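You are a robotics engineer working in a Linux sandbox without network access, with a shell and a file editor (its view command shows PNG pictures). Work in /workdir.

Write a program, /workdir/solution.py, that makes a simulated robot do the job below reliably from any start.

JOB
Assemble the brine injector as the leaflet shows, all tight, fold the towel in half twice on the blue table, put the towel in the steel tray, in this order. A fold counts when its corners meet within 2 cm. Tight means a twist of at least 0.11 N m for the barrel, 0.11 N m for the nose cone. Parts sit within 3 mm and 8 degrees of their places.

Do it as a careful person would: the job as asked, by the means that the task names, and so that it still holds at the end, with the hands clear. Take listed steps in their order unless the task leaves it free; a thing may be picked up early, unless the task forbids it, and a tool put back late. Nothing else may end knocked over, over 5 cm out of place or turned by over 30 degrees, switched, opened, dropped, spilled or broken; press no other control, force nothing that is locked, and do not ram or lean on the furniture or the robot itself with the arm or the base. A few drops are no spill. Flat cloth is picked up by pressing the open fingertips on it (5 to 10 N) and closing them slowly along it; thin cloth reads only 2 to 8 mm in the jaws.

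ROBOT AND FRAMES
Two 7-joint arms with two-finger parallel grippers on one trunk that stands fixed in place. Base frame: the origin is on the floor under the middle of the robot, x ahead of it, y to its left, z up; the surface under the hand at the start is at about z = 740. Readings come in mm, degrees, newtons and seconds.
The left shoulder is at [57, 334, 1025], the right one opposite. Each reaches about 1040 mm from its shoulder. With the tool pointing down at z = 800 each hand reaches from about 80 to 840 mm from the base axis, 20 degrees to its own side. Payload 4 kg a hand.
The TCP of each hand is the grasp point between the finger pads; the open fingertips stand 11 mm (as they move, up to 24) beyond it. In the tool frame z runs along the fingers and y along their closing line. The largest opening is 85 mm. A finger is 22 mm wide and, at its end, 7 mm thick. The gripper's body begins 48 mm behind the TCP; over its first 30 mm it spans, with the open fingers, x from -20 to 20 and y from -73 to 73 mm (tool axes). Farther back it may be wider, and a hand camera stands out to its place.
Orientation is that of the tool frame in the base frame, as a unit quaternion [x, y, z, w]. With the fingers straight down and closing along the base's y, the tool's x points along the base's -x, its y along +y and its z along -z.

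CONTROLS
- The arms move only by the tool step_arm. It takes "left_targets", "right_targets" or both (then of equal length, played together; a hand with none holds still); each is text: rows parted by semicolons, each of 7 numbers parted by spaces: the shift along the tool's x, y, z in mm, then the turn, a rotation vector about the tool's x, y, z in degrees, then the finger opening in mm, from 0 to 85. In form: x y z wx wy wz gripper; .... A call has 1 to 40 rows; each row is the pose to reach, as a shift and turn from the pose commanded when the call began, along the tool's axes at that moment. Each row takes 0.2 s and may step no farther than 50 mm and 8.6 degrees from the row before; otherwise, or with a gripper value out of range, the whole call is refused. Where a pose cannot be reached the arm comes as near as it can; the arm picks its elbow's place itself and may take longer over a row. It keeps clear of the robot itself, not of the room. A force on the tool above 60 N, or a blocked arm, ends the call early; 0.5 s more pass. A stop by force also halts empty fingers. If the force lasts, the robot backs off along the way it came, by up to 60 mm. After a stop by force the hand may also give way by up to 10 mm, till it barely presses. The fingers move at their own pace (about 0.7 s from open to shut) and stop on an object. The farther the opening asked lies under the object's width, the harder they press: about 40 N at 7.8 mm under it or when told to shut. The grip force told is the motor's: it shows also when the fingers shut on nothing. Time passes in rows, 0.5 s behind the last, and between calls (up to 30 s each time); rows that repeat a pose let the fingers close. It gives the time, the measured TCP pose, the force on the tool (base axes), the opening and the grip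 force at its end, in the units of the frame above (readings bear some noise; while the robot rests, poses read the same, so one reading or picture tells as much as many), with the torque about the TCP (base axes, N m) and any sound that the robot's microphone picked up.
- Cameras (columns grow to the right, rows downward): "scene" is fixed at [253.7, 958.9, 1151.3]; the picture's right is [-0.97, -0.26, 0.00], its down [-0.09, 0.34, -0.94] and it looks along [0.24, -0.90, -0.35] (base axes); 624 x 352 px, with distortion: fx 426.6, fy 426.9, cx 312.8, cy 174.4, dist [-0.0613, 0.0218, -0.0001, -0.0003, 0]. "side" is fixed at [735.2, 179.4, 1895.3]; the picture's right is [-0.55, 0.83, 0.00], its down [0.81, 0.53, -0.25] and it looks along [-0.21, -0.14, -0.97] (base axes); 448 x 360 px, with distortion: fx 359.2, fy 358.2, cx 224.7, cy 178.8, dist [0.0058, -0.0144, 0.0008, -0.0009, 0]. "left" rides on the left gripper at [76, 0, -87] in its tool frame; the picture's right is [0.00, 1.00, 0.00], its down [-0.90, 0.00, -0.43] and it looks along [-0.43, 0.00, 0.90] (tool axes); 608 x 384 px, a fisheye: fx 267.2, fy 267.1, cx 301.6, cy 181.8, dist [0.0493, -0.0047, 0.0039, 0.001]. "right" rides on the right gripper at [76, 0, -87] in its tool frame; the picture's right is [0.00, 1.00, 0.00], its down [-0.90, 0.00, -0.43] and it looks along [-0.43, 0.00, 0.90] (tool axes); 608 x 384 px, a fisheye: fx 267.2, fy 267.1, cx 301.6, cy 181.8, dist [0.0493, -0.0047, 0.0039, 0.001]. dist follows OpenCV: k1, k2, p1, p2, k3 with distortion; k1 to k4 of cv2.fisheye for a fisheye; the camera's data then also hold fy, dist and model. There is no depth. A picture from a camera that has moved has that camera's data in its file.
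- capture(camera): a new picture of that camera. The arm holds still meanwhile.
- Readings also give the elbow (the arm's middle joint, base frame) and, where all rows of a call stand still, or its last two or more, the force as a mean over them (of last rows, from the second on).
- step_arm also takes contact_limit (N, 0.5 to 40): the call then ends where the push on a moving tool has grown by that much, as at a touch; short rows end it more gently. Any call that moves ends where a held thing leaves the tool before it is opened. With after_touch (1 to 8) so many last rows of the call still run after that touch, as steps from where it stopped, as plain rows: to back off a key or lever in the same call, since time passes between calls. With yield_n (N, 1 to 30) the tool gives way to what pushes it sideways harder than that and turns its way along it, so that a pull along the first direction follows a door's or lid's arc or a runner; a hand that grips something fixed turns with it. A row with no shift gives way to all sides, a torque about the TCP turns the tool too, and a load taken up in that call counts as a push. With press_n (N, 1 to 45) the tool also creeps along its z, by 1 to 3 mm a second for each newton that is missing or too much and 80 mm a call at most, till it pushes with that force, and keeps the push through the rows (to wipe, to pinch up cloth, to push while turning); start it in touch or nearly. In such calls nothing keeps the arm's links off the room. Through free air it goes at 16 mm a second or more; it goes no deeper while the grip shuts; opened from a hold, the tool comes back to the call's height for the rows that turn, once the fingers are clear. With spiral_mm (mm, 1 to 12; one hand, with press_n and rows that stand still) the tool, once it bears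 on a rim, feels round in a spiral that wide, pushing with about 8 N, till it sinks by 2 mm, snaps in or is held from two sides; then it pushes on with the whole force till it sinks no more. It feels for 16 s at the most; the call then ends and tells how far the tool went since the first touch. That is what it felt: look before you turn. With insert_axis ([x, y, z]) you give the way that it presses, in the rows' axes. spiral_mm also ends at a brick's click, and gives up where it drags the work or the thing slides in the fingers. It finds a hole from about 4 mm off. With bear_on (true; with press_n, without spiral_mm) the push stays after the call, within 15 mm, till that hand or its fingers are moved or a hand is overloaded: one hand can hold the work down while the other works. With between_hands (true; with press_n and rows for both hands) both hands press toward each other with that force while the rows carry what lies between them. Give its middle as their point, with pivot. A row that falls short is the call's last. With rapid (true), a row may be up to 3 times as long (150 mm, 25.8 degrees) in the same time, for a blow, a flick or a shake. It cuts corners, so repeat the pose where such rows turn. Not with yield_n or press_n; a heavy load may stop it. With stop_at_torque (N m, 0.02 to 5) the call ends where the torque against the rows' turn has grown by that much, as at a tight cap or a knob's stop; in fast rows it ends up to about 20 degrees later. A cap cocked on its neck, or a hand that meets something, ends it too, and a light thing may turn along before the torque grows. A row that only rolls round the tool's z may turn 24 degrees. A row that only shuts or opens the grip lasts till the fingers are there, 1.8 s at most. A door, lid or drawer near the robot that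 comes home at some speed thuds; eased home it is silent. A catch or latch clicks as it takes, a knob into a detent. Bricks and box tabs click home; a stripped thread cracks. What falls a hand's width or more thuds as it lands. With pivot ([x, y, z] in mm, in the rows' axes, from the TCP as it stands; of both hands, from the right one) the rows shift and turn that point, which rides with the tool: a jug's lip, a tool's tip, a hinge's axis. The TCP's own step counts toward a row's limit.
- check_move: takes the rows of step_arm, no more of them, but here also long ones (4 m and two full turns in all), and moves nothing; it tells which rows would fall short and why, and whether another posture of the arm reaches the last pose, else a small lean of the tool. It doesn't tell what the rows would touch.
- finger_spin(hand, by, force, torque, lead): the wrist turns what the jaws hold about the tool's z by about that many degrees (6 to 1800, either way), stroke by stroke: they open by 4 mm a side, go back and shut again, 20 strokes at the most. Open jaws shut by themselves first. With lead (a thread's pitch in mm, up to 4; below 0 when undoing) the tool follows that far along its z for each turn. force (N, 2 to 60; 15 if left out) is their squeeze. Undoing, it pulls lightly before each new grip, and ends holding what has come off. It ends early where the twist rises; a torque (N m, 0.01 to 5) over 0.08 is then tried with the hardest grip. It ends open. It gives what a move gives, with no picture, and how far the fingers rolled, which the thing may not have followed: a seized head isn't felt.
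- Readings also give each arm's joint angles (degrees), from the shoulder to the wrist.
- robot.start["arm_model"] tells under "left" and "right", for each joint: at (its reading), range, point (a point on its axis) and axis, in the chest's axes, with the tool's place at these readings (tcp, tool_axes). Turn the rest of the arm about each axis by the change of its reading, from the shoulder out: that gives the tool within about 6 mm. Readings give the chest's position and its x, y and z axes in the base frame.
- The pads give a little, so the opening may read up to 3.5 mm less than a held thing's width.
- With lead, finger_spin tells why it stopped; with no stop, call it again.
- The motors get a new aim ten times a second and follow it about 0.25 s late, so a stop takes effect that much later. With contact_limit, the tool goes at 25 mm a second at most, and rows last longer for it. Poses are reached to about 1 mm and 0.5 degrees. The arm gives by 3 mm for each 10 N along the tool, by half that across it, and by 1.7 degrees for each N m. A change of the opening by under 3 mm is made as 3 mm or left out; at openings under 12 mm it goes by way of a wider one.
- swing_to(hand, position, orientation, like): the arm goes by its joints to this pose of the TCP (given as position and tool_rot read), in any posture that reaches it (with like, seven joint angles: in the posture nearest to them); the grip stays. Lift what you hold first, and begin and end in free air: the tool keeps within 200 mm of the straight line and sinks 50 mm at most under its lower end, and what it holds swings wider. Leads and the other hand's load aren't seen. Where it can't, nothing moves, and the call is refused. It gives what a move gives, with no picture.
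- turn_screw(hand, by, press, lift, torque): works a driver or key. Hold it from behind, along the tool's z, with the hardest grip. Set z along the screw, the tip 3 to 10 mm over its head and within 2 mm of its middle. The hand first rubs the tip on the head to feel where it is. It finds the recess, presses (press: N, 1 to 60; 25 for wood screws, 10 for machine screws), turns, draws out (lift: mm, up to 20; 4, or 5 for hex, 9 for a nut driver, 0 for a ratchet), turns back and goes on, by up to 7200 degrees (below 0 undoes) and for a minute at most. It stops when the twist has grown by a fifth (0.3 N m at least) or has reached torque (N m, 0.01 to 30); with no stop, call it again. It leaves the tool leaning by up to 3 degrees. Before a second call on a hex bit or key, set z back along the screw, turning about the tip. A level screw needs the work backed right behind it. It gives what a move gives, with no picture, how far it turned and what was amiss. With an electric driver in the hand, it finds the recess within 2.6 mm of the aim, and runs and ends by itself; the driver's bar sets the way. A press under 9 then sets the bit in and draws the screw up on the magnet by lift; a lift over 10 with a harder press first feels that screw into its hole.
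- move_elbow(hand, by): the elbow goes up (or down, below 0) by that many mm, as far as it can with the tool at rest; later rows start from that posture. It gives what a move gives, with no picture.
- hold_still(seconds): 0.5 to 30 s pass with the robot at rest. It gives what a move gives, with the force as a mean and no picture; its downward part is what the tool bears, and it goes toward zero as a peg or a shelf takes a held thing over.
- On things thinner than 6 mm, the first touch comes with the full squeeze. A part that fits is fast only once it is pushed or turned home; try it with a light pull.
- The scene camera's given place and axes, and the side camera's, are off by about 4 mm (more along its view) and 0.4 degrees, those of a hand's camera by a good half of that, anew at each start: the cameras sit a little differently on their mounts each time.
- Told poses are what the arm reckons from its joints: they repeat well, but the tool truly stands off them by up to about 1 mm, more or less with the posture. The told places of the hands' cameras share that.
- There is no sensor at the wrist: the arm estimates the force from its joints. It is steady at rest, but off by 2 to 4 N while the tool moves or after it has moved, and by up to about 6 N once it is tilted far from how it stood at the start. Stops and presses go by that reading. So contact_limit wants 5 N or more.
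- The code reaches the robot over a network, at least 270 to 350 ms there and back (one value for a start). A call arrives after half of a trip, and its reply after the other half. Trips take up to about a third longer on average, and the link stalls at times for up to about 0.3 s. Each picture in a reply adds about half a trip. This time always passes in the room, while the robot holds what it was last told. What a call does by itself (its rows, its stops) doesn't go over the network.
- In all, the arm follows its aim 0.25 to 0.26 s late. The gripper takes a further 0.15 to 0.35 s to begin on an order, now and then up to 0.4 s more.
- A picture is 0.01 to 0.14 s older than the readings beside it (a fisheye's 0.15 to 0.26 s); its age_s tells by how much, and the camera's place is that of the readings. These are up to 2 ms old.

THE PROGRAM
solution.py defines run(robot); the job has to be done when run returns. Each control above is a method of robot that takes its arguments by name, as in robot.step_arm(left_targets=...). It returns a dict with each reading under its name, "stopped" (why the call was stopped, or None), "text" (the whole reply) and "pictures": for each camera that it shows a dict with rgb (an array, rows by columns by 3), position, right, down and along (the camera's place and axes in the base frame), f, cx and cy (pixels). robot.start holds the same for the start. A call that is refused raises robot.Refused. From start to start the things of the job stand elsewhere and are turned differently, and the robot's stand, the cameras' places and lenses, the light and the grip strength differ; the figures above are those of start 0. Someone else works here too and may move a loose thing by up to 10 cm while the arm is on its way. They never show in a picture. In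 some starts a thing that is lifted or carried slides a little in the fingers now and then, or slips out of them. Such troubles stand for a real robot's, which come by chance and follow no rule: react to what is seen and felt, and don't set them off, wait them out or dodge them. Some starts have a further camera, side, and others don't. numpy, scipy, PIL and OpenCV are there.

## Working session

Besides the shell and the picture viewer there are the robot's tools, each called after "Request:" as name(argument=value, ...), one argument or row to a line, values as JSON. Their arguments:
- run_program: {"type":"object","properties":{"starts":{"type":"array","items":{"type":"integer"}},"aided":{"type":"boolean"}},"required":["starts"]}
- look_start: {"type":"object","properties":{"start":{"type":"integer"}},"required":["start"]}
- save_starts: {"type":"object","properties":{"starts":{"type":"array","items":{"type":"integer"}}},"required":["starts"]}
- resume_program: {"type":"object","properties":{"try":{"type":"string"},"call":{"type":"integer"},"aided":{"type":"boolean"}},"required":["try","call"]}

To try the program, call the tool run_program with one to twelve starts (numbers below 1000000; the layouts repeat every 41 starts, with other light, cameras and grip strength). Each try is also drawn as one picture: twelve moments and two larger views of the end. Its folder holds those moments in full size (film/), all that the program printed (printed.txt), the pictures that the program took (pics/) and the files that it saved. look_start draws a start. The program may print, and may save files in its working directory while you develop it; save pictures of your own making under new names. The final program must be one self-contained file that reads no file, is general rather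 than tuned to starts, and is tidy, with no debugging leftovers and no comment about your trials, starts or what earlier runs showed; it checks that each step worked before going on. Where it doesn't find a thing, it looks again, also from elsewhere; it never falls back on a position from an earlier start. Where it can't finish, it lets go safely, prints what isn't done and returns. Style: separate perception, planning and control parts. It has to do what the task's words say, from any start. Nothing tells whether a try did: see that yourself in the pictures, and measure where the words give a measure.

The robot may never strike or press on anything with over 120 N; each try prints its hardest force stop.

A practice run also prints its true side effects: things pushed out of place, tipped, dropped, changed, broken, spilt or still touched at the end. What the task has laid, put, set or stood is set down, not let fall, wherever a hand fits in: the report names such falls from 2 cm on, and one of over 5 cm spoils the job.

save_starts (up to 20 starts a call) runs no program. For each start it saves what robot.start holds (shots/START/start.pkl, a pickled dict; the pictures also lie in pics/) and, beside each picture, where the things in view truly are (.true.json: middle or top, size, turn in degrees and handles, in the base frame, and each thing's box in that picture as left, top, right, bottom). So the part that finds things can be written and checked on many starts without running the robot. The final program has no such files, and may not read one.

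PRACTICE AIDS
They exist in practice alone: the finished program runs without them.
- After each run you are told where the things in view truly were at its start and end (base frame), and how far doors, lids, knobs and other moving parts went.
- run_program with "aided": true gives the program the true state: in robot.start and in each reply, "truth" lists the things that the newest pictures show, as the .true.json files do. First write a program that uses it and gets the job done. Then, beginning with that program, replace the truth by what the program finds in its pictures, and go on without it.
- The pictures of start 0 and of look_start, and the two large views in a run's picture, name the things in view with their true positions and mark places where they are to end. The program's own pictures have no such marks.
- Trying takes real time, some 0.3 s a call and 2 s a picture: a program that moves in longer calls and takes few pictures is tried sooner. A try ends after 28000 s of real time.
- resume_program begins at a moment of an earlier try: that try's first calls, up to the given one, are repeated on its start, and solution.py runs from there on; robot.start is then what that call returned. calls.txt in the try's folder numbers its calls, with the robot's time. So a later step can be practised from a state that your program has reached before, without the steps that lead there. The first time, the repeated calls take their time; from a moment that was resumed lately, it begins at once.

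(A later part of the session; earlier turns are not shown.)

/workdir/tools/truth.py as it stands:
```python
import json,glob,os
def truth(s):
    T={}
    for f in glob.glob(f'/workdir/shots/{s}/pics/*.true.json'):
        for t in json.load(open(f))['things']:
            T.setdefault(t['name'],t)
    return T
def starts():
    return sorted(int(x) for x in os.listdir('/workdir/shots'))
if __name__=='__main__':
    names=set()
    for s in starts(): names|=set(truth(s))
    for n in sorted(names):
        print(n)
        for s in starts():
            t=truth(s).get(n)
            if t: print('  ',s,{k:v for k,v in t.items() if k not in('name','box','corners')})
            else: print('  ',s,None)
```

```bash
cd /workdir; cat src/h_plan3.py src/g_towel.py
```

```text
# ---------------------------------------------------------------------------
# Planning: how to handle the towel
# ---------------------------------------------------------------------------

INSET, ASIDE = 28.0, 22.0  # of a nip from the cloth's edges, along and across the closing line
HAIRPIN = 20.0  # of cloth that goes up between the fingers
LAST_LEAN, LAST_HEIGHT, UNFLIPPED = 0.0, 10.0, 8.0


@dataclasses.dataclass
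class Nip:
    """Where the fingertips hold the cloth. They close along the outward direction; the hand leans that way."""

    point: np.ndarray
    outward: np.ndarray
    lean: float = 0.0

    def tool(self, side, pitch):
        R = turn(np.cross(Z, self.outward), self.lean) @ down(bearing(self.outward) + 90 * side, pitch)
        return Pose(self.point - fingertip(0) * R[:, 2] + 11 * abs(math.sin(math.radians(pitch))) * Z, R)


def abreast(middle, outward, span, lean=0.0, count=2):
    """Nips side by side, from the right to the left of the outward direction."""
    return [Nip(middle + k * span * np.cross(Z, outward), outward, lean) for k in ((-0.5, 0.5) if count == 2 else (0,))]


@dataclasses.dataclass
class Handling:
    """The stages, each a list of nips, through which the cloth is taken."""

    stages: list
    cost: float
    folded: tuple = ()  # if it makes a fold: the length of the spine, and the depth from there to the open edge


@dataclasses.dataclass
class Course:
    """One hand's share in handling the cloth: a pose above the first nip, one for each stage, and one drawn back."""

    arm: Arm
    poses: list
    way: list  # the same in shorter steps, each with its joint angles and the room that the arm takes up
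    joints: np.ndarray
    cost: float
    bulk: np.ndarray


def courses_for(planner, arm, nips, opening, counts):
    """The ways in which one arm can pinch the cloth at the first of these nips and take it through the others."""
    courses, rise = [], level_under(nips[0].point, planner.things) - TABLE_Z
    nips = [dataclasses.replace(nips[0], point=nips[0].point + (rise + 6 * (rise > 0)) * Z), *nips[1:]]
    for side, pitch in itertools.product((1, -1), (0, 14, -14, 26)):
        poses = [nip.tool(side, pitch) for nip in nips]
        poses = [poses[0].shifted(70 * Z), *poses, poses[-1] @ Pose(-55 * Z)]
        way = [poses[0], *through(poses, counts)]
        joints, strain = planner.posture(arm, way)
        if joints is None:
            continue
        balls = [placed_at(hand_balls(width), part) for width, part in ((opening, way[:counts[0] + 1]), (20, way[counts[0]:]))]
        room = min(gaps(b, planner.obstacles("table", "towel"), 25).min() for b in balls)
        if room > 5:
            cost = strain + abs(pitch) / 14 + 4 * shortfall(room, 25) + np.abs(joints[0] - arm.joints).max() / 150
            courses.append(Course(arm, poses, way, joints, cost, arm.bulk(way, joints, 20)))
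    return courses


def plan_handling(planner, options, opening):
    """The cheapest of these handlings that the arms can do, and its courses, one for each nip."""
    best, least, patience = (None, None), np.inf, 10
    for option in sorted(options, key=lambda option: option.cost):
        patience -= least < np.inf
        if option.cost >= least - 2 or not patience:
            break
        hands = list(zip(*option.stages))
        counts = [2, *paces([[nip.tool(1, 0) for nip in nips] for nips in hands], 60, 20), 1]
        for arms in itertools.permutations(planner.arms, len(hands)):
            for courses in itertools.product(*(courses_for(planner, *pair, opening, counts) for pair in zip(arms, hands))):
                total = option.cost + sum(course.cost for course in courses)
                if total < least and len(courses) == 2:
                    room = apart(courses[0].bulk, courses[1].bulk).min()
                    total += 4 * shortfall(room, 45) if room > 12 else np.inf
                if total < least:
                    best, least = (option, courses), total
    return best


class Floor:
    """How unwelcome the towel is at each spot of the table's front part."""

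    STEP = 6.0

    def __init__(self, things):
        self.table, self.stand = things["table top"].pose, things["stand"].pose.p
        self.spots = np.stack(np.meshgrid(*(np.arange(*ends, self.STEP) for ends in ((-540, 300), (-600, 500))), [0], indexing="ij"), -1)[:, :, 0]
        self.brink, self.crowd = 2 * shortfall(np.maximum(self.spots[..., 0] + 365, 0), 45), 0.0
        for name, weight, margin in (("stand", 6, 45), ("leaflet", 1.5, 30), ("tray", 1, 20), ("board", 1, 20)):
            corners = self.table.inverse() @ (things[name].pose @ things[name].shape.vertices) - self.spots[0, 0]
            free = cv2.fillConvexPoly(np.ones(self.brink.shape, np.uint8), cv2.convexHull(np.int32(corners[:, 1::-1] / self.STEP)), 0)
            self.crowd += weight * shortfall(self.STEP * np.float64(cv2.distanceTransform(free, cv2.DIST_L2, 5)), margin)
        self.home = np.zeros(3)
        self.place = functools.cache(self.place)
        self.home = self.place(0, 300, 360, 0, 0)[0]

    def place(self, yaw, length, width, slip, pull=1.0):
        """The middle of the best place for a rectangle that is drawn this way, the last of it along the table, and its cost."""
        offsets = lattice(*[np.arange(-60, 61) * self.STEP] * 2, [0]) @ self.table.R.T
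        along, across = offsets @ heading(yaw), np.abs(offsets @ heading(yaw + 90)) < width / 2
        lying, swept = across & (np.abs(along) < length / 2), across & (np.abs(along + slip / 2) < (length + slip) / 2)
        cost = sum(cv2.filter2D(layer, -1, np.float64(weights.reshape(121, 121)), borderType=cv2.BORDER_REPLICATE)
                   for layer, weights in ((self.crowd, swept), (self.brink, 0.9 * lying + 0.1 * swept))) * self.STEP ** 2 / 2500
        spots = self.table @ self.spots
        cost += pull * (np.linalg.norm(spots - self.home, axis=-1) / 100) ** 2
        cost += (np.maximum(spots[..., 0] + offsets[swept, 0].max() - 680, 0) / 50) ** 2
        cost += (np.maximum(220 - spots[..., 0] - offsets[swept, 0].min(), 0) / 30) ** 2
        cost[(self.spots[..., 0] > -80) | (np.abs(self.spots[..., 1]) > 200)] = np.inf
        best = np.unravel_index(cost.argmin(), cost.shape)
        return spots[best], float(cost[best])


def hang_and_draw(nips, span, drop, way, end, slip, lean=0.0, clearance=35.0):
    """The stages of lifting the cloth by these nips till it hangs free (by drop), then drawing it out this way to the end."""
    outward = nips[0].outward if len(nips) == 1 else unit(np.cross(nips[1].point - nips[0].point, Z))
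    middle, top = np.mean([nip.point for nip in nips], axis=0), end - (drop + slip) * way + drop * Z
    early = min(max(drop - 190, 0) / 220, 0.5)
    hanging = middle + early * (top - middle) * [1, 1, 0] + ((1 - early / 4) * drop + clearance) * Z
    stages = [(hanging, turn(Z, early * wrap(bearing(way) - bearing(outward))) @ outward, 0), (top + clearance * Z, way, lean),
              (top + 12 * Z, way, lean), (end + LAST_HEIGHT * Z, way, LAST_LEAN)]
    return [nips, [Nip(nip.point + 40 * Z, nip.outward) for nip in nips],
            *(abreast(point, direction, span, leaning, len(nips)) for point, direction, leaning in stages)]


def layings(floor, nips, span, drop, width, cost=0.0, folded=()):
    """Options for laying the cloth out anew on the table, with the outward side of the nips ahead."""
    options, length = [], 20 * round(drop / 20) + 40
    for way, share in itertools.product(map(heading, range(0, 360, 30)), (0.3, 0.15)):
        middle, crowding = floor.place(bearing(way), length, width, share * length)
        for lean in (0, 30, 55)[:1 + (drop > 200) + (drop > 300)]:
            stages = hang_and_draw(nips, span, drop, way, middle + way * (drop / 2 - 8), share * length, lean, 20 if drop > 380 else 35)
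            track = np.array([[nip.point for nip in stage] for stage in stages])
            track = np.linspace(track[:-1], track[1:], 5)
            swing = angle_between(sum(nip.outward for nip in nips), way)
            nearness = shortfall(np.linalg.norm((track - floor.stand)[..., :2], axis=-1).min() - 60, 80)
            askew = abs(way[0] * way[1]) * (8 if len(nips) > 1 and drop > 200 else 2)
            options.append(Handling(stages, cost + crowding + askew + (swing + lean) / 60 + 10 * nearness + 0.45 / share - 1.5, folded))
    return options


def turned_round(nips):
    return [Nip(nip.point, -nip.outward) for nip in nips[::-1]]


def nips_on(weave, axis, across, ends):
    """Nips at the two ends of a line along an axis of the weave; their outward side is that of the higher places."""
    frames = [weave.frame(np.roll((along, across), axis)) for along in ends]
    nips = [Nip(vec(*frame[0, :2], TABLE_Z), unit(frame[2 - axis])) for frame in frames]
    return nips if np.cross(nips[1].point - nips[0].point, Z) @ nips[0].outward > 0 else nips[::-1]


def stretchings(floor, outline):
    """Options for lifting the towel by a long line of its weave, a hem at best. It is turned over as it is laid."""
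    lines = []
    for weave, axis, end in itertools.product(outline.weaves, (0, 1), (0, 1)):
        size = TOWEL if len(weave.cells) > 20 else np.roll(vec(*TOWEL[::-1]), axis)
        for across, first, last in weave.strips(axis):
            inside, missing = abs(across - end * weave.last[1 - axis]), STRIPES[axis] - 1 - (last - first)
            hem = min(weave.hems[1 - axis, end] * STRIPES[axis] / (last - first), 1) if inside < 1 else 0
            nips = nips_on(weave, axis, across + (end - 0.5) / 2, (first + 0.08, last - 0.08))
            drop = math.hypot(size[1 - axis] - (inside + 0.25) * CELL.min() - HAIRPIN, ASIDE + missing * CELL[axis])
            if last - first > 2 and inside <= weave.last[1 - axis] / 2:
                lines.append((15 + 1.6 * missing + 7 * (1 - hem) + inside / 2, nips if end else turned_round(nips),
                              0.99 * (last - first - 0.16) * size[axis] / STRIPES[axis], min(drop, 400), TOWEL[axis] + 20))
    return [option for cost, nips, *rest in sorted(lines, key=lambda line: line[0])[:5]
            for option in layings(floor, turned_round(nips), *rest, cost) + layings(floor, nips, *rest, cost + UNFLIPPED)]


def shakings_out(floor, outline):
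    """Options for lifting the towel by one point near its edge, which opens a heap."""
    middle, options = outline.points.mean(0), []
    for way in map(heading, range(0, 360, 45)):
        tip = outline.points[((outline.points - middle) @ way * outline.free).argmax()]
        nip = Nip(vec(*tip[:2], TABLE_Z) - 40 * unit(tip - middle), unit(middle - tip))
        options += layings(floor, [nip], 0, 405, 250, 42 - norm(tip - middle) / 25)
    return options


def halvings(floor, nips, spine, depth, cost):
    """Options for folding the cloth along the line through two nips, by lifting it there and laying it down doubled."""
    return [option for pair in (nips, turned_round(nips))
            for option in layings(floor, pair, 0.995 * (spine - 2 * ASIDE), depth - HAIRPIN, spine + 20, cost, (spine, depth))]


def first_folds(floor, outline):
    """The middle line is found by counting stripes. One may be tucked away, if it is plain at which edge."""
    options = []
    for weave, axis in itertools.product(outline.weaves[:1], (0, 1)):
        hidden, hems = STRIPES - 1 - weave.last, weave.hems[1 - axis]
        across = (STRIPES[1 - axis] - 1) / 2 - hidden[1 - axis] * hems.argmax()
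        ends = ASIDE / CELL[axis] - 0.5, weave.last[axis] + 0.5 - ASIDE / CELL[axis]
        seen = all(np.abs(weave.cells - np.roll((along, across), axis)).max(1).min() < 0.6 for along in ends)
        if seen and hidden[axis] == 0 and 0 <= hidden[1 - axis] <= (np.ptp(hems) > 0.35):
            cost = 0.6 * (np.prod(STRIPES - 1) - len(weave.cells)) + 10 * (2 - weave.hems[axis].sum()) - 2 * axis
            options += halvings(floor, nips_on(weave, axis, across, ends), TOWEL[axis], TOWEL[1 - axis] / 2, cost)
    return options


def edge_nips(outline, direction, span=0.0):
    """Nips at that edge of the folded towel which faces this way, and how far the cloth would hang from them."""
    pose, *sizes, _ = outline.rectangle()
    outward, size = max(((sign * pose.R[:, i], size) for i, size in enumerate(sizes) for sign in (1, -1)),
                        key=lambda side: side[0] @ direction)
    return abreast(pose.p + (size / 2 - INSET) * outward, outward, span, 0, 1 + (span > 0)), size - INSET - 15


def second_folds(floor, outline, spine):
    """Options for the second fold; the last resort is to lay the towel elsewhere by the spine of its first."""
    pose, length, width, _ = outline.rectangle()
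    nips, drop = edge_nips(outline, spine, length - 2 * ASIDE)
    return (halvings(floor, abreast(pose.p, pose.R[:, 0], width - 2 * ASIDE), width, length / 2, 0)
            + layings(floor, nips, length - 2 * ASIDE, drop, length + 20, 25))


def stowings(tray, outline, spine):
    """Options for drawing the folded towel into the tray by the spine of its last fold."""
    nips, drop = edge_nips(outline, spine)
    ways = [(sign * tray.pose.R[:, i], reach, 3.0 * i) for i, reach in enumerate((58, 52)) for sign in (1, -1)]
    return [Handling(hang_and_draw(nips, 0, drop, way, tray.pose.p + reach * way + 5 * Z, 30, 0, 55),
                     cost + angle_between(nips[0].outward, way) / 60) for way, reach, cost in ways]


# ---------------------------------------------------------------------------
# Perception: the towel
# ---------------------------------------------------------------------------

TOWEL, STRIPES = vec(350, 290), np.array([9, 8])
CELL = TOWEL / STRIPES


def squares_of(crossings, red_at):
    """The squares of the check, as indices of four crossings anticlockwise."""
    links = {i: [] for i in range(len(crossings))}
    for i, j in spatial.cKDTree(crossings).query_pairs(49):
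        if norm(crossings[i] - crossings[j]) > 24 and red_at(np.linspace(crossings[i], crossings[j], 9)[None]).min() > 0.45:
            links[i].append(j)
            links[j].append(i)
    squares = []
    for a, near in links.items():
        for b, d in itertools.permutations(near, 2):
            for c in set(links[b]) & set(links[d]) - {a}:
                p, q, r, s = crossings[[a, b, c, d]]
                if np.cross(q - p, s - p)[2] > 0.8 * norm(q - p) * norm(s - p) and norm(p + r - q - s) < 9:
                    squares.append((a, b, c, d))
    return squares


def patches_of(squares):
    """Group squares that share sides. Each patch gives its crossings' indices, and its squares, by complex place."""
    beside, patches = {square[:2]: square for square in squares}, []
    while beside:
        a, b = next(iter(beside))
        nodes, cells, sides = {0j: a, 1 + 0j: b}, set(), [(0j, 1 + 0j)]
        for p, q in sides:
            square = beside.pop((nodes[p], nodes[q]), ())
            places = (p, q, q + 1j * (q - p), p + 1j * (q - p))
            if square and all(nodes[place] == i if place in nodes else i not in nodes.values() for place, i in zip(places, square)):
                nodes.update(zip(places, square))
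                cells.add(sum(places) / 4)
                for k in range(4):
                    beside.pop((square[k - 1], square[k]), None)
                    sides.append((places[k], places[k - 1]))
        patches.append((nodes, cells))
    return sorted(patches, key=lambda patch: -len(patch[1]))


class Weave:
    """A patch of the towel that lies open. Places count stripes from the patch's first, along the towel's length and width."""

    def __init__(self, outline, crossings, nodes, cells):
        self.points = crossings[list(nodes.values())]
        places, cells = (np.array([(z.real, z.imag) for z in group]) for group in (nodes, cells))
        self.places, self.cells = places - places.min(0), cells - places.min(0)
        pitches = [np.percentile([norm(crossings[nodes[z + step]] - crossings[i]) for z, i in nodes.items() if z + step in nodes], 65)
                   for step in (1, 1j)]
        if np.argmax(pitches + 99 * (self.places.max(0) >= STRIPES[1])):
            self.places, self.cells = self.places[:, ::-1], self.cells[:, ::-1]
        self.last = self.places.max(0)
        self.hems = np.array([[self.hem_share(outline, axis, end) for end in (0, 1)] for axis in (0, 1)])

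    def frame(self, place):
        """Rows: the point at a place, and the steps from there to the next stripes."""
        offsets = self.places - place
        weights = np.exp(-0.5 * (offsets ** 2).sum(1, keepdims=True) / 0.8) + 1e-3
        return np.linalg.lstsq(weights * np.pad(offsets, ((0, 0), (1, 0)), constant_values=1), weights * self.points, rcond=None)[0]

    def hem_share(self, outline, axis, end):
        """Along how much of its whole length the first or last stripe has the cloth's edge half a square beyond it."""
        frames = np.array([self.frame(place) for place in self.places[self.places[:, axis] == end * self.last[axis]]])
        probes = frames[:, None, 0] + (2 * end - 1) * vec(0.28, 0.72, 1.0)[:, None] * frames[:, None, 1 + axis]
        cloth = outline.value("cloth", probes) > 0.5
        return (cloth[:, 0] & ~cloth[:, 1:].any(1) & outline.in_view(probes)[:, 1]).sum() / STRIPES[1 - axis]

    def strips(self, axis):
        """Each row of squares that runs along an axis, as its place across and its first and last stripe."""
        rows = [self.cells[self.cells[:, 1 - axis] == across, axis] for across in np.arange(0.5, self.last[1 - axis])]
        return [(across + 0.5, row.min() - 0.5, row.max() + 0.5) for across, row in enumerate(rows)]


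class Outline:
    """The towel in one view, laid on the table's plane: its edge, run through anticlockwise, and its open patches."""

    STEP = 1.5

    def __init__(self, view, things, centre, reach=330.0):
        self.view, self.level = view, TABLE_Z + 2
        self.points, self.weaves, self.area = np.zeros((0, 3)), [], 0.0
        grid = np.stack(np.meshgrid(*[np.arange(-reach, reach, self.STEP)] * 2, [0], indexing="ij"), -1)[:, :, 0]
        grid += vec(*centre[:2], self.level)
        others = [body for name, body in things.items() if name not in ("table", "table top", "towel", "tray")]
        self.open = np.float32(view.without(*others).open_to_view & ~view.silhouette(others, 1))
        self.top = things["table top"]
        stripes, white = self.value("stripe", grid), self.value("white", grid)
        before_tray = sample(np.float32(view.silhouette([things["tray"]], 5)), view.project(grid)) > 0
        cloth = np.where(before_tray, cv2.morphologyEx(stripes, cv2.MORPH_CLOSE, disc(18)),
                         cv2.GaussianBlur(self.value("cloth", grid), (0, 0), 1.0)) > 0.5
        cloth = cv2.morphologyEx(np.uint8(cloth & self.in_view(grid)), cv2.MORPH_OPEN, disc(2))
        count, labels = cv2.connectedComponents(cloth)
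        striped = ndimage.sum(np.minimum(*(cv2.blur(layer, (17, 17)) for layer in (stripes, white))), labels, range(count))
        if count < 2 or striped[1:].max() < 150:
            return
        towel = labels == 1 + striped[1:].argmax()
        contour = max(cv2.findContours(np.uint8(towel), cv2.RETR_EXTERNAL, cv2.CHAIN_APPROX_NONE)[0], key=len)
        self.area = cv2.contourArea(contour) * self.STEP ** 2
        self.trace(grid[contour[:, 0, 1], contour[:, 0, 0]])
        blurred = cv2.GaussianBlur(stripes, (0, 0), 3.2)
        crossings = grid[ndimage.binary_dilation(towel, disc(3)) & (blurred == ndimage.maximum_filter(blurred, 11)) & (blurred > 0.45)]
        patches = patches_of(squares_of(crossings, functools.partial(self.value, "stripe")))
        self.weaves = [Weave(self, crossings, *patch) for patch in patches[:3]]

    def value(self, colour, points):
        return sample(self.view.likeness(colour), self.view.project(points))

    def in_view(self, points):
        return (sample(self.open, self.view.project(points)) > 0.9) & (self.top.distance(points) < 4)

    def trace(self, ring):
        """Lay evenly spaced points on the edge of the cloth."""
        ring = ring[::-1] if np.cross(ring, np.roll(ring, -1, 0))[:, 2].sum() < 0 else ring
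        for settle in (True, False):
            ring = ndimage.gaussian_filter1d(ring, 1.5, axis=0, mode="wrap")
            run = np.append(0, np.cumsum(np.linalg.norm(np.roll(ring, -1, 0) - ring, axis=1)))
            ring = np.stack([np.interp(np.arange(0, run[-1], self.STEP), run, np.append(k, k[0])) for k in ring.T], 1)
            self.normals = np.cross(units(ndimage.gaussian_filter1d(ring, 3, axis=0, order=1, mode="wrap")), Z)
            if settle:
                inside = self.value("cloth", ring[:, None] + self.normals[:, None] * np.linspace(-3.5, 3.5, 15)[:, None])
                ring = ring + self.normals * (7.5 * inside.mean(1) - 3.75)[:, None]
        self.points = ring
        self.free = self.in_view(ring[:, None] + 7 * self.normals[:, None])[:, 0]

    def rectangle(self):
        """The rectangle that fits best: its pose (x along it), its length and width, and the outline's share on it."""
        yaw = np.angle(((self.normals[:, 0] + 1j * self.normals[:, 1]) ** 4).sum(), deg=True) / 4
        ways = np.array([heading(yaw + 90 * i) for i in range(4)])
        reaches = np.array([np.median(self.points[np.argsort(self.normals @ way)[-len(self.points) // 7:]] @ way) for way in ways])
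        sizes, middle = reaches[:2] + reaches[2:], (reaches[:2] - reaches[2:]) / 2 @ ways[:2]
        share = (np.abs((self.points @ ways.T - reaches).max(1)) < 10).mean()
        return on_table(*middle[:2], yaw + 90 * sizes.argmax()), sizes.max(), sizes.min(), share

    def shows_fold(self, spine, depth):
        """Whether this is the outline of a towel that is neatly folded to these sizes."""
        _, length, width, share = self.rectangle()
        return np.abs(np.sort((spine, depth - 10)) - (width, length)).max() < 20 and share > 0.75

    def lies_in(self, tray):
        return (np.abs(tray.pose.inverse() @ self.points) < TRAY.vertices.max(0) + 3).all(1).mean() > 0.97

    def body(self, height):
        (x, y), sizes, yaw = cv2.minAreaRect(np.float32(self.points[:, :2]))
        return Body(Shape(Box(vec(*sizes, 0) / -2, vec(*sizes, 2 * height) / 2)), on_table(x, y, yaw))

    def likeness_near(self, point, view):
        """How well a later view agrees with this one round a point (1 at best), or None where it shows too little."""
        spots = vec(*point[:2], self.level) + lattice(*[np.arange(-51, 52, 3.0)] * 2, [0])[None]
        seen = self.in_view(spots) & (sample(np.float32(view.open_to_view), view.project(spots)) > 0.9)
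        if seen.sum() < 150:
            return None

        def pattern(view, spots):
            layers = np.array([sample(view.likeness(colour), view.project(spots))[seen] for colour in ("stripe", "cloth")])
            return unit((layers - layers.mean(1, keepdims=True)).ravel())

        before = pattern(self.view, spots)
        return max(before @ pattern(view, spots + shift) for shift in lattice(*[(-6, -3, 0, 3, 6)] * 2, [0]))
```

```bash
cd /workdir; cat tools/fake.py tmp/fk2.py tmp/fk3.py tools/par.sh
```

```text
"""Kinematic stand-in for the robot: catches coding errors before a real try."""
import sys,pickle,json,glob,os,copy,time
import numpy as np
from scipy.spatial.transform import Rotation
sys.path.insert(0,'/workdir/tools')
from truth import truth
class Refused(Exception): pass
class Fake:
    Refused=Refused; grip=2.5; spins=0
    def __init__(self,s,G):
        self.G=G; self.start=pickle.load(open(f'/workdir/shots/{s}/start.pkl','rb')); self.start['truth']=list(truth(s).values())
        self.r={k:v for k,v in self.start.items() if k not in('pictures','truth')}; self.r['stopped']=None; self.r['text']=''
        self.K={n:G['Kinematics'](self.start,n) for n in('left','right')}
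    def pose(self,n): return self.G['Pose'](self.r[n+'_position'],Rotation.from_quat(self.r[n+'_tool_rot']).as_matrix())
    def swing_to(self,hand,position,orientation,like):
        self.r=dict(self.r); self.r['t']+=1.3+np.abs(np.array(like)-self.r[hand+'_joint angles']).max()/20
        self.r[hand+'_position']=position; self.r[hand+'_tool_rot']=orientation; self.r[hand+'_joint angles']=like; return self.r
    def step_arm(self,**kw):
        self.r=dict(self.r)
        for n in('left','right'):
            if n+'_targets' in kw:
                rows=np.array([[float(x) for x in r.split()] for r in kw[n+'_targets'].split(';')]); assert len(rows)<=40
                Ps=[self.G['Pose'](np.zeros(3))]+[self.G['Pose'](r[:3],self.G['from_rotvec'](r[3:6])) for r in rows]
                g=np.max([a.gap(b) for a,b in zip(Ps,Ps[1:])],axis=0)
                if g[0]>50 or g[1]>8.6: print('FAKE: row too long',g); raise Refused('row')
                for r_ in Ps[1:-1]:
                    q,c=self.K[n].postures([self.pose(n)@r_]); c=c[0]+np.abs(q[0]-self.r[n+'_joint angles']).max(-1)/3
                    if np.isfinite(c.min()): self.r[n+'_joint angles']=q[0,c.argmin()].tolist()
                P=self.pose(n)@self.G['Pose'](rows[-1,:3],self.G['from_rotvec'](rows[-1,3:6]))
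                self.r[n+'_position']=P.p.tolist(); self.r[n+'_tool_rot']=Rotation.from_matrix(P.R).as_quat().tolist(); self.r[n+'_gripper_width']=max(rows[-1,6],self.grip if n=='left' else 2.5)
                q,c=self.K[n].postures([P]); c=c[0]+np.abs(q[0]-self.r[n+'_joint angles']).max(-1)/3
                if np.isinf(c.min()): print('FAKE: out of reach',n,P.p)
                else: self.r[n+'_joint angles']=q[0,c.argmin()].tolist()
        self.r['t']+=1.0+0.2*len(rows); return self.r
    def check_move(self,**kw): return {'text':'every row is in reach','stopped':None}
    def hold_still(self,**kw): return self.r
    def finger_spin(self,**kw):
        self.spins+=1; r=dict(self.r); r['t']+=65 if self.spins%2 else 5; self.r=dict(r); r.update({'stopped':'twist','text':'fingers rolled: %d'%(690 if self.spins%2 else 2)}); return r
    def capture(self,camera):
        pic=dict(self.start['pictures'][camera]); G=self.G
        if camera in('left','right'):
            C=self.pose(camera)@G['CAMERA']; pic.update(position=C.p,right=C.R[:,0],down=C.R[:,1],along=C.R[:,2])
            if 'render' in G: pic['rgb']=G['render'](pic,self)
        return {'pictures':{camera:pic},'stopped':None,'text':''}
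if __name__=='__main__':
    d='/workdir/tmp/fake/'+sys.argv[1]; os.makedirs(d,exist_ok=True); os.chdir(d)
    for s in sys.argv[1:]:
        for f in glob.glob('*.pkl'): os.remove(f)
        G={}; exec(compile(open('/workdir/solution.py').read(),'solution.py','exec'),G); t=time.time()
        F=Fake(int(s),G); G['SEED']=int(s); G['run'](F); print(s,'sim %.0f cpu %.1f'%(F.r['t'],time.time()-t),'swings',open('log.txt').read().count('swing_to'),[l.strip() for l in open('log.txt') if l.startswith('PRINT') or ('Error' in l or 'Failure' in l or 'Trouble' in l) and 'raise' not in l],flush=True)
CLOTH={}
def render(pic,F):
    if not CLOTH: return pic["rgb"]
    v=View(pic); px=np.stack(np.meshgrid(np.arange(608),np.arange(384)),-1); P=v.on_level(px,742); q=CLOTH['pose'].inverse()@P; L,W=CLOTH['size']
    im=np.zeros((384,608,3))+v.table_colour; white=v.table_colour/TABLE_BLUE*0.85
    inside=(np.abs(q[...,0])<L/2)&(np.abs(q[...,1])<W/2)
    if CLOTH['cut']: inside&=(q[...,0]+q[...,1]<CLOTH['cut'])
    st=(np.abs((q[...,:2]+(L/2,W/2))%37.5-18.75)<4).any(-1)
    im[inside]=white; im[inside&st]=white*(0.85,0.3,0.3)
    return np.clip(im,0,255).astype(np.uint8)
_h=TowelWork.handle
def _handle(self,options,outline):
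    n=self.folds
    r=_h(self,options,outline)
    if r:
        size=[(300,300),(150,300),(150,150)][n+r.folding]
        CLOTH.update(pose=on_table(*self.spot[:2],bearing(self.spine)),size=size,cut=0)
    return r
TowelWork.handle=_handle
def opening_scene(robot):
    robot = Spy(robot); rig = robot.rig = Rig(robot); T=TRUTH; th=rig.things; t = np.array(T['blue table']['top'])
    [rig.view(a, robot.start['pictures'][a.name]) for a in rig.arms]
    th['table top'] = Body(TABLE_TOP, Pose(t)); th['stand'] = Body(STAND, Pose(t + [-50, 245, 0]), colour='white')
    th['tray']=Body(TRAY,on_table(*T['tray'].get('top',T['tray'].get('centre'))[:2],T['tray']['yaw']))
    l=T.get('leaflet',{'yaw':-90,'centre':t+[150,80,0]}); R=turn(Z,wrap(l['yaw']+90,180)); th['leaflet']=Body(LEAFLET,Pose(vec(*l['centre'][:2],740)-R@vec(96,0,0),R@LEAFLET_LEAN))
    rig.things['injector'] = Body(Shape(Lathe((22, 70), (22, 240)), Box((-8, -40, 70), (8, 40, 85)), Lathe((8, 12), (8, 52), at=(-52, 0))), rig.things['stand'].pose)
    CLOTH.update(pose=on_table(*T['towel']['centre'][:2],37*SEED),size=(220,220),cut=(-10,-120)[SEED%2])
    th['towel']=Body(Shape(Box((-130,-130,0),(130,130,70))),on_table(*T['towel']['centre'][:2]))
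    return robot,rig
exec(open('/workdir/tmp/fk2.py').read().split('def opening_scene')[0])
def pickle_dump(*a): pass
pickle = type('P', (), {'dump': staticmethod(pickle_dump)})
def find_furniture(views):
    T = TRUTH; t = np.array(T['blue table']['top']); b = T['drying board']
    l = T.get('leaflet', {'yaw': -90, 'centre': t + [150, 80, 0]}); R = turn(Z, wrap(l['yaw'] + 90, 180))
    th = {'table top': Body(TABLE_TOP, Pose(t)), 'stand': Body(STAND, Pose(t + [-50, 245, 0]), colour='white'), 'board': Body(BOARD, on_table(*b['centre'][:2], b['yaw'] + 90)),
          'tray': Body(TRAY, on_table(*T['tray'].get('top', T['tray'].get('centre'))[:2], T['tray']['yaw'])), 'leaflet': Body(LEAFLET, Pose(vec(*l['centre'][:2], 740) - R @ vec(96, 0, 0), R @ LEAFLET_LEAN))}
    CLOTH.update(pose=on_table(*T['towel']['centre'][:2], 37 * SEED), size=(220, 220), cut=(-10, -120)[SEED % 2]); CLOTH['tray'] = th['tray']
    return {n: (b, 1) for n, b in th.items()}
def find_tray(views): return CLOTH['tray'], 1
def camera_mount(*a): return Pose(np.zeros(3))
def refine(body, *a, **k): return body, 1
def find_towel(*a): return heap_round(np.array(TRUTH['towel']['centre']) + 95 * Lathe.CIRCLE, 55)
def search(part, *a): return true_body(part.name), 0.9
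def recognise(part, views, spot, things, reach): return things[part.name], 0.9
class Evidence:
    def __init__(self, view, part, things): self.part = part
def match(*a): return 0.9
class StandViews:
    known = []
    def __init__(self, views, things, bearer, hiding=()): self.things = things
    def mouth(self, part): return self.things['stand'].pose @ vec(part.place, 0, part.entry)
    def held(self, part, pose, tool): return part.at(pose), 0.9
    def seated(self, part, pose): return part.at(pose), 0.9
_take, _bring, _release, _press = Assembly.take, Assembly.bring, Assembly.release, Assembly.press_home
def take(self, step): self.rig.robot.robot.grip = step.pick.hold.width; self.part = step.part; return _take(self, step)
def release(self, arm, access): _release(self, arm, access); self.rig.robot.robot.grip = 2.5
def bring(self, pose, step, limit=6):
    low = TABLE_Z + self.part.seat + 1 - pose.p[2]
    _bring(self, pose.shifted(max(low, 0) * Z), step, limit); return low > 0
def press_home(self, part, clicks): self.rig.clicks += 1
Assembly.take, Assembly.bring, Assembly.release, Assembly.press_home = take, bring, release, press_home
#!/bin/bash
# par.sh script starts... : run on two cores
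S=$1; shift; export OMP_NUM_THREADS=1 OPENBLAS_NUM_THREADS=1
printf '%s\n' "$@" | xargs -P2 -n1 python $S
```

```bash
cd /workdir; cat src/g_parts.py src/c_things.py
```

```text
# ---------------------------------------------------------------------------
# Perception: the parts
# ---------------------------------------------------------------------------

def known_edges(view, bodies):
    """How far the edges of these bodies' boxes account for each of the view's edges."""
    drawn = np.zeros(view.edges.shape, np.uint8)
    for body, piece in ((body, piece) for body in bodies for piece in body.shape.pieces if isinstance(piece, Box)):
        for i, j in ((i, i | bit) for i in range(8) for bit in (1, 2, 4) if not i & bit):
            points = body.pose @ np.linspace(piece.vertices[i], piece.vertices[j], 2 + int(body.shape.extent / 30))
            for a, b in itertools.pairwise(view.project(points)):
                if norm(b - a) < 200:
                    cv2.line(drawn[(round(bearing(b - a) / 30) + 3) % 6], np.int32(a + 0.5), np.int32(b + 0.5), 1, 5)
    return (drawn | np.roll(drawn, 1, 0) | np.roll(drawn, -1, 0)) * np.float32(0.85)


class Evidence:
    """What one view says for and against a part at each pixel, given the other things that are known."""

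    def __init__(self, view, part, things):
        self.view, self.part = view, part
        others = {name: body for name, body in things.items() if name not in ("table", "table top", "board", part.name)}
        self.hiding = [*view.hiding, *(body for name, body in others.items() if name != "towel")]
        taken = view.silhouette([body for name, body in others.items() if name in PART_NAMED], 1) | ~view.open_to_view
        stand = view.silhouette([things["stand"]], 1)
        cluttered = view.silhouette([others[name] for name in ("towel", "leaflet", "tray") if name in others], 2)
        self.edges = view.edges * np.float32(view.open_to_view)
        if part.colour in GREYS:
            cluttered |= ~view.silhouette([things["table top"]])
            self.edges = self.edges * (1 - known_edges(view, [things[name] for name in ("stand", "board", "table top")]))
            self.edges *= np.where(taken | cluttered, np.float32(0.25), np.float32(1))
        self.regions = {}
        for colour in {piece.colour or part.colour for piece in part.pieces}:
            region = 2 * (self.shine(stand) if colour == "steel" else view.likeness(colour)) - 1
            doubtful = cluttered if colour in GREYS else (cluttered | stand) & (region < 0)
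            self.regions[colour] = np.where(taken | doubtful, np.float32(-0.1), region)

    def shine(self, stand):
        """Steel is grey or full of glints; against the stand it is the cooler of the two."""
        warmth = self.view.tint[..., 0] - self.view.tint[..., 1]
        cooler = under(warmth, np.median(warmth[stand]) - 0.045, 0.03) if stand.any() else 0
        grey = self.view.likeness("steel") * np.where(stand, np.maximum(cooler, 0.4), 1)
        return np.float32(np.maximum(grey, over(cv2.GaussianBlur(self.edges.max(0), (0, 0), 2.5), 0.65, 0.12)))

    def scores(self, R, middles):
        """How well the part, turned as R, fits with its middle at each of these nearby points."""
        shape, view, centre = self.part.shape, self.view, middles.mean(0)
        pose = Pose(centre - R @ shape.middle, R)
        points, outwards, owners = outline(shape, pose, view.pose.p, spacing=shape.extent / 8)
        rim = view.project(points)
        normals = units(view.project(points + outwards) - rim)
        shifts = (view.project(middles) - view.project(centre))[:, None]
        height, width = view.light.shape

        def cells(pixels):
            moved = np.rint(pixels + shifts).astype(int)
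            return np.clip(moved[..., 1], 0, height - 1), np.clip(moved[..., 0], 0, width - 1)

        directions = np.rint(np.degrees(np.arctan2(normals[:, 1], normals[:, 0])) / 30).astype(int) % 6
        total = self.edges[(directions, *cells(rim))].sum(1)
        for i, piece in enumerate(shape.pieces):
            region, own = self.regions[piece.colour or self.part.colour], owners == i
            core = (rim[own] + view.project(pose @ piece.vertices.mean(0))) / 2
            total += (region[cells(rim[own] - 1.6 * normals[own])] + region[cells(core)]).sum(1) / 2
            total -= np.maximum(region[cells(rim[own] + 2.2 * normals[own])], 0).sum(1)
        return total / (2 * max(len(rim), 1))


def ends_agree(part, body, view, hiding):
    """Above zero where a part with a blind hole shows a dark end and a full end where it should."""
    agreement = 0.0
    for end, side in ((0, -1), (body.shape.height, 1)):
        spots = body.pose @ (end * Z + 0.45 * part.bore * Lathe.CIRCLE[::6])
        facing = side * body.axis @ unit(view.pose.p - spots[0])
        if part.bore and facing > 0.2 and not hidden(spots, view.pose.p, hiding).any():
            own = view.light[view.silhouette([body])]
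            brightness = sample(view.light, view.project(spots[None])).mean() / np.percentile(own, 60) if len(own) else 0.7
            agreement += side * np.clip((brightness - 0.68) / 0.2, -1, 1) * min(facing / 0.6, 1) ** 2
    return agreement


def upended(part, pose):
    return pose @ Pose(part.shape.height * Z, turn(Y, 180))


def match(evidence, body, reaches):
    """Fit a part's body to the views within its play; returns how well they then bear it out."""
    support = fit([Sighting(e.view, body, hiding=e.hiding, spacing=max(1.0, body.shape.extent / 22)) for e in evidence], reaches)
    return 0.4 * support + np.mean([0.6 * e.scores(body.pose.R, body.middle[None])[0]
                                    + 0.12 * ends_agree(e.part, body, e.view, e.hiding) for e in evidence])


def lies_of(part):
    """The ways in which a part may be turned where it rests, each with how unusual that is."""
    length = part.shape.extent
    lies = []
    for tilt in (0, 25, 50, 75, 90, 105, 130, 155, 180)[:5 if part.either_way_up else 9]:
        if (part.wings and tilt not in (0, 90, 180)) or (length > 20 and part is not CONE and tilt in (25, 50, 130, 155)):
            continue
        step = 360 if tilt in (0, 180) and not part.wings else 12 if length > 20 and tilt in (0, 75, 90, 105, 180) else 30
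        span = 180 if (part.wings and tilt != 90) or (part.either_way_up and tilt == 90) else 360
        lies += [(turn(Z, yaw) @ turn(Y, tilt), 0.03 * (tilt % 90 > 0) + 0.02 * (tilt > 110)) for yaw in range(0, span, step)]
    return lies


def level_under(point, things):
    """The height of what a thing at this point rests on."""
    tops = [things[name].pose.p[2] + things[name].shape.pieces[0].high[2] for name in ("board", "stand", "tray") if name in things
            and things[name].shape.pieces[0].distance(things[name].pose.inverse() @ vec(*point[:2], TABLE_Z + 2)) < 0]
    return max(tops, default=TABLE_Z)


def resting(part, middle, R, level):
    """The pose of a part turned as R, its middle over a point, its lowest point on a level."""
    lowest = ((part.shape.vertices - part.shape.middle) @ R[2]).min()
    return Pose(vec(*middle[:2], level - lowest) - R @ part.shape.middle, R)


def recognise(part, views, spot, things, reach):
    """The part as it best fits the pictures within reach of a spot, and its score."""
    views = [view for view in views if sample(np.float32(view.open_to_view), view.project(spot[None, None]))[0, 0] > 0.5]
    views = sorted(views, key=lambda view: norm(view.pose.p - spot))[:3]
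    if not views:
        return None, 0.0
    evidence = [Evidence(view, part, things) for view in views]
    props = [body for name, body in things.items() if name not in ("table top", "towel", "pegs", part.name)]
    offsets = lattice(*[spaced(-reach, reach, max(2, reach / 11))] * 2, (0, 11))
    guesses = []
    for R, oddness in lies_of(part):
        middles = resting(part, spot, R, TABLE_Z) @ part.shape.middle + offsets
        scores = np.mean([e.scores(R, middles) for e in evidence], axis=0) - oddness
        guesses.append((scores.max(), Pose(middles[scores.argmax()] - R @ part.shape.middle, R)))
    guesses.sort(key=lambda guess: -guess[0])

    def footing(body):
        """How far a body is from what bears it, and whether it leans with nothing under its upper half."""
        points = body.pose @ part.shape.samples(6)
        heights = np.min([thing.distance(points) for thing in props], axis=0)
        feet = (points[heights < max(heights.min(), 0) + 3] - body.middle) @ unit(body.axis * [1, 1, 0])
        return heights.min(), abs(wrap(angle_between(body.axis, Z), 90)) > 14 and not feet.min() - 1 < 0 < feet.max() + 1

    def judged(pose, play):
        body = part.at(pose, play)
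        score = match(evidence, body, (5, 3, 2, 1.5))
        gap, falling = footing(body)
        toppled = part.shape.height < 35 and not part.either_way_up and body.axis[2] < 0.5
        return score - 0.03 * max(abs(gap) - 2, 0) - 0.04 * toppled - 0.15 * falling, body

    starts, results = [], []
    for rough, pose in guesses:
        if len(starts) < 4 and rough > guesses[0][0] - 0.15 and all(angle_between(pose.R[:, 2], s.R[:, 2]) > 40 for s in starts):
            starts.append(pose)
    if part.name in things and norm((things[part.name].middle - spot)[:2]) < reach:
        starts.append(things[part.name].pose)
    for pose in starts:
        score, body = judged(pose, (5, 5, 4, 12, 12, 12))
        results.append((score - 0.025, body))
        tilt = angle_between(body.axis, Z)
        if abs(wrap(tilt, 90)) < 15:
            upright = round(tilt / 90) != 1
            R = align(body.axis, Z * np.sign(body.axis[2]) if upright else body.axis * [1, 1, 0]) @ body.pose.R
            results.append(judged(resting(part, body.middle, R, level_under(body.middle, things)), (5, 5, 0.3, 0, 0, 12)))
    score, body = max(results, key=lambda result: result[0])
    sight, gap = unit(unit(body.middle - views[0].pose.p) - Z), footing(body)[0]
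    return part.at(body.pose.shifted(sight * gap * (0 < gap < 5))), score


def likely_spots(part, views, things, count=6):
    """Places on the table where the pictures show a patch of the part's colour."""
    def shown(view):
        return np.maximum(Evidence(view, part, things).regions[part.colour], 0) * ~view.silhouette([things["leaflet"]], 12)

    top = TopView(views, shown, TABLE_Z + 14, step=3.0)
    inside = np.abs(things["table top"].pose.inverse() @ top.points) < TABLE_TOP.vertices.max(0) + (-9, -9, 99)
    patches, girth = np.nan_to_num(top.values) * inside.all(-1), np.ptp(part.pieces[0].vertices, axis=0).min()
    strength = ndimage.gaussian_filter(patches, girth / 8) - 0.8 * ndimage.gaussian_filter(patches, part.shape.extent / 2)
    spots = []
    while len(spots) < count and strength.max() > 0.07:
        peak = top.points[np.unravel_index(strength.argmax(), strength.shape)]
        near = np.linalg.norm(top.points - peak, axis=-1) < 1.4 * part.shape.extent + 8
        spots.append(np.average(top.points[near], axis=0, weights=np.maximum(strength[near], 1e-4) ** 2))
        strength[near] = 0
    return spots


def search(part, views, things, doubt):
    """The best match for the part anywhere on the table, and its score less the doubt of its place."""
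    spots = [things["board"].pose @ vec(*side * vec(*part.holder), 20) for side in (1, -1) if part.holder]
    spots += likely_spots(part, views, things)
    if part.colour == "steel":
        spots += [things["stand"].pose @ vec(x, y, 20) for x in (-45, 5) for y in (-30, 30)]
    best = None, 0.0
    for spot in spots:
        body, score = recognise(part, views, spot, things, 14 + 0.4 * part.shape.extent)
        remoteness = max(min(norm(view.pose.p - spot) for view in views) - 380, 0) / 800
        if body:
            best = max(best, (body, score - remoteness - doubt(body)), key=lambda found: found[1])
        if best[1] > 0.62:
            break
    return best


class StandViews:
    """Pictures of the stand from the working hand and the helping hand, their cameras set right by what is known there."""

    def __init__(self, views, things, part, pose):
        self.part, stand, bearer = part, things["stand"], things[part.bearer]
        self.target = stand if bearer is stand else bearer.at(bearer.pose, (0.6, 0.6, 0.8, 0.15, 0.15, 0))
        cover = Body(Shape(*(Box(piece.vertices.min(0) - 1.5, piece.vertices.max(0) + 1.5) for piece in part.pieces)), pose)
        self.cameras = list(zip(views[::-1], (loose_mount(1.5, 0.2), loose_mount(0.7, 0.1))))
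        self.others = [body for name, body in things.items() if name not in ("table", "table top", "board", part.name)]
        self.known = [Sighting(view, body, mount, [*view.hiding, cover, *(b for b in self.others if b is not own)], spacing, weight)
                      for view, mount in self.cameras
                      for body, own, spacing, weight in ((self.target, bearer, 1.0, 1.0), (stand, stand, 3.0, 0.15))]
        fit(self.known, (7, 5, 3, 2))

    def mouth(self):
        """Where the part's lower end first meets what takes it."""
        part = self.part
        return self.target.pose @ (vec(part.place, 0, part.entry) if part.bearer == "stand" else self.target.shape.height * Z)

    def sightings(self, body, steady=False):
        return [Sighting(view, body, Body(None, mount.pose, frame=mount.frame) if steady else mount, [*view.hiding, *self.others], 0.8)
                for view, mount in self.cameras]

    def best_fit(self, guesses, reaches):
        """Of these (body, doubt) the one that fits best, moved on to its outline, and its support less its doubt."""
        return max(((body, fit(self.sightings(body, True), reaches) - doubt) for body, doubt in guesses), key=lambda found: found[1])

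    def held(self, pose, tool):
        """The held part near the pose that it should have, and its support. It may have slid or swung between the pads."""
        part, pads = self.part, tool @ Pose(12 * Z)
        body, support = self.best_fit([(part.at(pose, (2, 0.5, 2, 0.3, 0.45, 0.45), pads), 0)], (3.5, 2.5, 2, 1.5))
        if support < 0.62:
            slides = [pads @ Pose(vec(x, 0, z), turn(Y, swing)) @ pads.inverse() for x, z, swing in itertools.chain(
                lattice((-5, 0, 5), (-5, 0, 5, 10), [0]), lattice([0], (0, 6), (-30, -20, -10, 10, 20, 30)))]
            slid = self.best_fit([(part.at(slide @ pose, (3, 0.5, 3, 0.3, 2, 0.6), pads), 0.1) for slide in slides], (6, 4, 2.5, 1.5))
            body, support = max((body, support), slid, key=lambda found: found[1])
        fit(self.known + self.sightings(body), (2, 1.5))
        wrong_way = sum(ends_agree(part, body, view, view.hiding) for view, _ in self.cameras) < -0.6
        return part.at(upended(part, body.pose)) if wrong_way else body, support

    def seated(self, pose):
        """The part on the stand at or above this pose, and its support."""
        guesses = [(self.part.at(pose.shifted(rise * Z), (0.7, 0.7, 3, 0.2, 0.2, 1)), rise / 150) for rise in (0, 5, 10)]
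        return self.best_fit(guesses, (4, 2.5, 2, 1.5))


# ---------------------------------------------------------------------------
# The hand and the things of the job. Parts are given upright, as assembled, with z = 0 at their lower end.
# ---------------------------------------------------------------------------

TABLE_Z = 740.0
CAMERA = Pose(vec(76, 0, -87), turn(Y, -25.73) @ turn(Z, 90))


def fingertip(opening):
    """How far the fingertips stand beyond the TCP."""
    return math.sqrt(57.15 ** 2 - (opening / 2 - 5.4) ** 2) - 32.5


def hand_shape(opening):
    """The parts of a hand that can hide things from a camera."""
    half, tip = opening / 2, fingertip(opening)
    sides = [box for s in (-1, 1) for box in (
        Box((-11.5, s * half, tip - 38), (11.5, s * (half + 7.5), tip + 0.5)),
        Box((-9.5, s * half, tip - 38), (9.5, s * (half + 13), tip - 6)),
        Box((-19, s * half, tip - 62), (19, s * (half + 34), tip - 35)))]
    return Shape(*sides, Box((-20, -45, -100), (20, 45, -47)), Lathe((45, -310), (40, -100)),
                 Box((62, -20, -118), (100, 20, -92)))


def on_table(x, y, yaw=0.0):
    return Pose(vec(x, y, TABLE_Z), turn(Z, yaw))


TABLE = Body(Shape(Box((-1500, -1500, -200), (1500, 1500, 0))), on_table(0, 0))
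TABLE_TOP = Shape(Box((-350, -625, -1), (350, 625, 0)))
PLATE = Shape(Box((-70, -55, 0), (40, 55, 12)))
FORKS = Shape(*(Box((8.6 * i, 22 * j, 12), (16.1 * i, 42 * j, 82.5)) for i in (-1, 1) for j in (-1, 1)),
              *(Box((-8.6, 29 * j, 12), (8.6, 42 * j, 22)) for j in (-1, 1)), Lathe((3.2, 12), (3.2, 20), at=(-52, 0)))
STAND = Shape(*PLATE.pieces, *FORKS.pieces)
BOARD = Shape(Box((-155, -60, 0), (155, 60, 10)))
BOARD_PEGS = Shape(*(Lathe((2.8, 10), (2.8, top), at=at) for at, top in (((0, -33), 19), ((0, 33), 31), ((-60, 33), 23))),
                   *(Box((125 + 9 * s, -28, 10), (125 + 14 * s, 28, 18)) for s in (-1, 1)))
TRAY = Shape(Box((-127, -107, 0), (127, 107, 4)), *(Box((123 * s, -107, 0), (127 * s, 107, 25)) for s in (-1, 1)),
             *(Box((-127, 103 * s, 0), (127, 107 * s, 25)) for s in (-1, 1)))
LEAFLET_LEAN = turn(Y, -63)
LEAFLET = Shape(Box((0, -212, -4), (298, 212, 2)))


@dataclasses.dataclass(frozen=True)
class Grip:
    """A stretch along a part's z that the pads may hold."""

    low: float
    high: float
    width: float
    wing: float = 0.0  # how far out along the part's y it lies; there the pads close along x only


@dataclasses.dataclass(eq=False)
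class Part:
    name: str
    colour: str
    pieces: tuple
    grips: tuple
    seat: float  # height of its lower end over the table, once assembled
    entry: float  # the same, where it first meets what takes it
    bearer: str  # the thing that takes it
    joint: str = "loose"  # or "push", "screw"
    place: float = 0.0  # along the stand's x
    slide: float = 0.0  # the last of its way, where no hand fits in
    bore: float = 0.0  # radius of a blind hole in the lower end
    either_way_up: bool = False  # as far as can be seen
    ends_known: bool = False  # set once it has been felt which end of such a part is which
    probes: tuple = ()  # where to try it, along the stand's x and y, if it catches; others feel round in a spiral
    wings: bool = False  # it has a side, along its y, that has to line up with the forks
    holder: tuple = ()  # where the drying board has a holder for it
    least_score: float = 0.42  # of a match that counts as seeing it

    def __post_init__(self):
        self.shape = Shape(*self.pieces)
        self.depth = self.entry - self.seat - self.slide

    def at(self, pose, play=(0,) * 6, frame=None):
        return Body(self.shape, pose, play, frame, self.colour)


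PLUNGER = Part("plunger", "black", (Box((-8, -28, 0), (8, 28, 16)), Lathe((4, 16), (4, 119), colour="steel")),
               (Grip(70, 119, 8),), 12, 83, "stand", wings=True, holder=(125, 0), least_score=0.27,
               probes=tuple((0, side * shift) for shift in (0.9, 1.8, 2.7) for side in (-1, 1)))
COLLAR = Part("dose collar", "purple", (Lathe((10.5, 0), (10.5, 14)),),
              (Grip(0, 14, 21),), 28, 131, "plunger", slide=26, either_way_up=True)
SPRING = Part("return spring", "steel", (Lathe((6.3, 0), (6.3, 28)),),
              (Grip(0, 28, 13.5),), 42, 131, "plunger", slide=5, either_way_up=True, least_score=0.38,
              probes=tuple(reach * heading(angle)[:2] for reach in (1.6, 3) for angle in (90, 270, 30, 210, 150, 330)))
CAP = Part("winged cap", "red", (Lathe((18, 0), (18, 7)), Lathe((13.3, 7), (13.3, 15)),
                                 Box((-7.5, 18, 0), (7.5, 40, 15)), Box((-7.5, -18, 0), (7.5, -40, 15))),
           (Grip(0, 7, 36), Grip(0, 15, 15, 31), Grip(0, 15, 15, -31)), 70, 131, "plunger", wings=True)
PISTON = Part("piston", "yellow", (Lathe((13, 0), (13, 16.5), (10, 19)),),
              (Grip(0, 16.5, 26),), 119, 131, "plunger", "push", bore=4)
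BARREL = Part("barrel", "steel", (Lathe((16.5, 0), (16.5, 80)),),
              (Grip(0, 80, 33),), 77, 138, "piston", "screw", either_way_up=True, least_score=0.18)
CONE = Part("nose cone", "green", (Lathe((20.5, 0), (20.5, 15.5), (4.5, 23)), Lathe((3.6, 23), (3.6, 32))),
            (Grip(0, 15.5, 41),), 145, 157, "barrel", "screw")
NEEDLE = Part("needle", "brass", (Lathe((7, 0), (7, 17.5), (3, 20)), Lathe((1.9, 20), (1.9, 62), colour="steel")),
              (Grip(0, 17.5, 14),), 168, 177, "nose cone", "push", holder=(60, -33))
GUARD = Part("needle guard", "orange", (Lathe((7, 0), (7, 51.5), (6, 53)),),
             (Grip(0, 51.5, 14),), 183, 231, "needle", "push", bore=4)
NOZZLE = Part("wide nozzle", "black", (Lathe((7.5, 0), (7.5, 20)), Lathe((3.5, 20), (3.5, 40))),
              (Grip(0, 20, 15), Grip(23, 40, 7)), 12, 20, "stand", "push", place=-52)
PARTS = (PLUNGER, COLLAR, SPRING, CAP, PISTON, BARREL, CONE, NEEDLE, GUARD, NOZZLE)
PART_NAMED = {part.name: part for part in PARTS}
```

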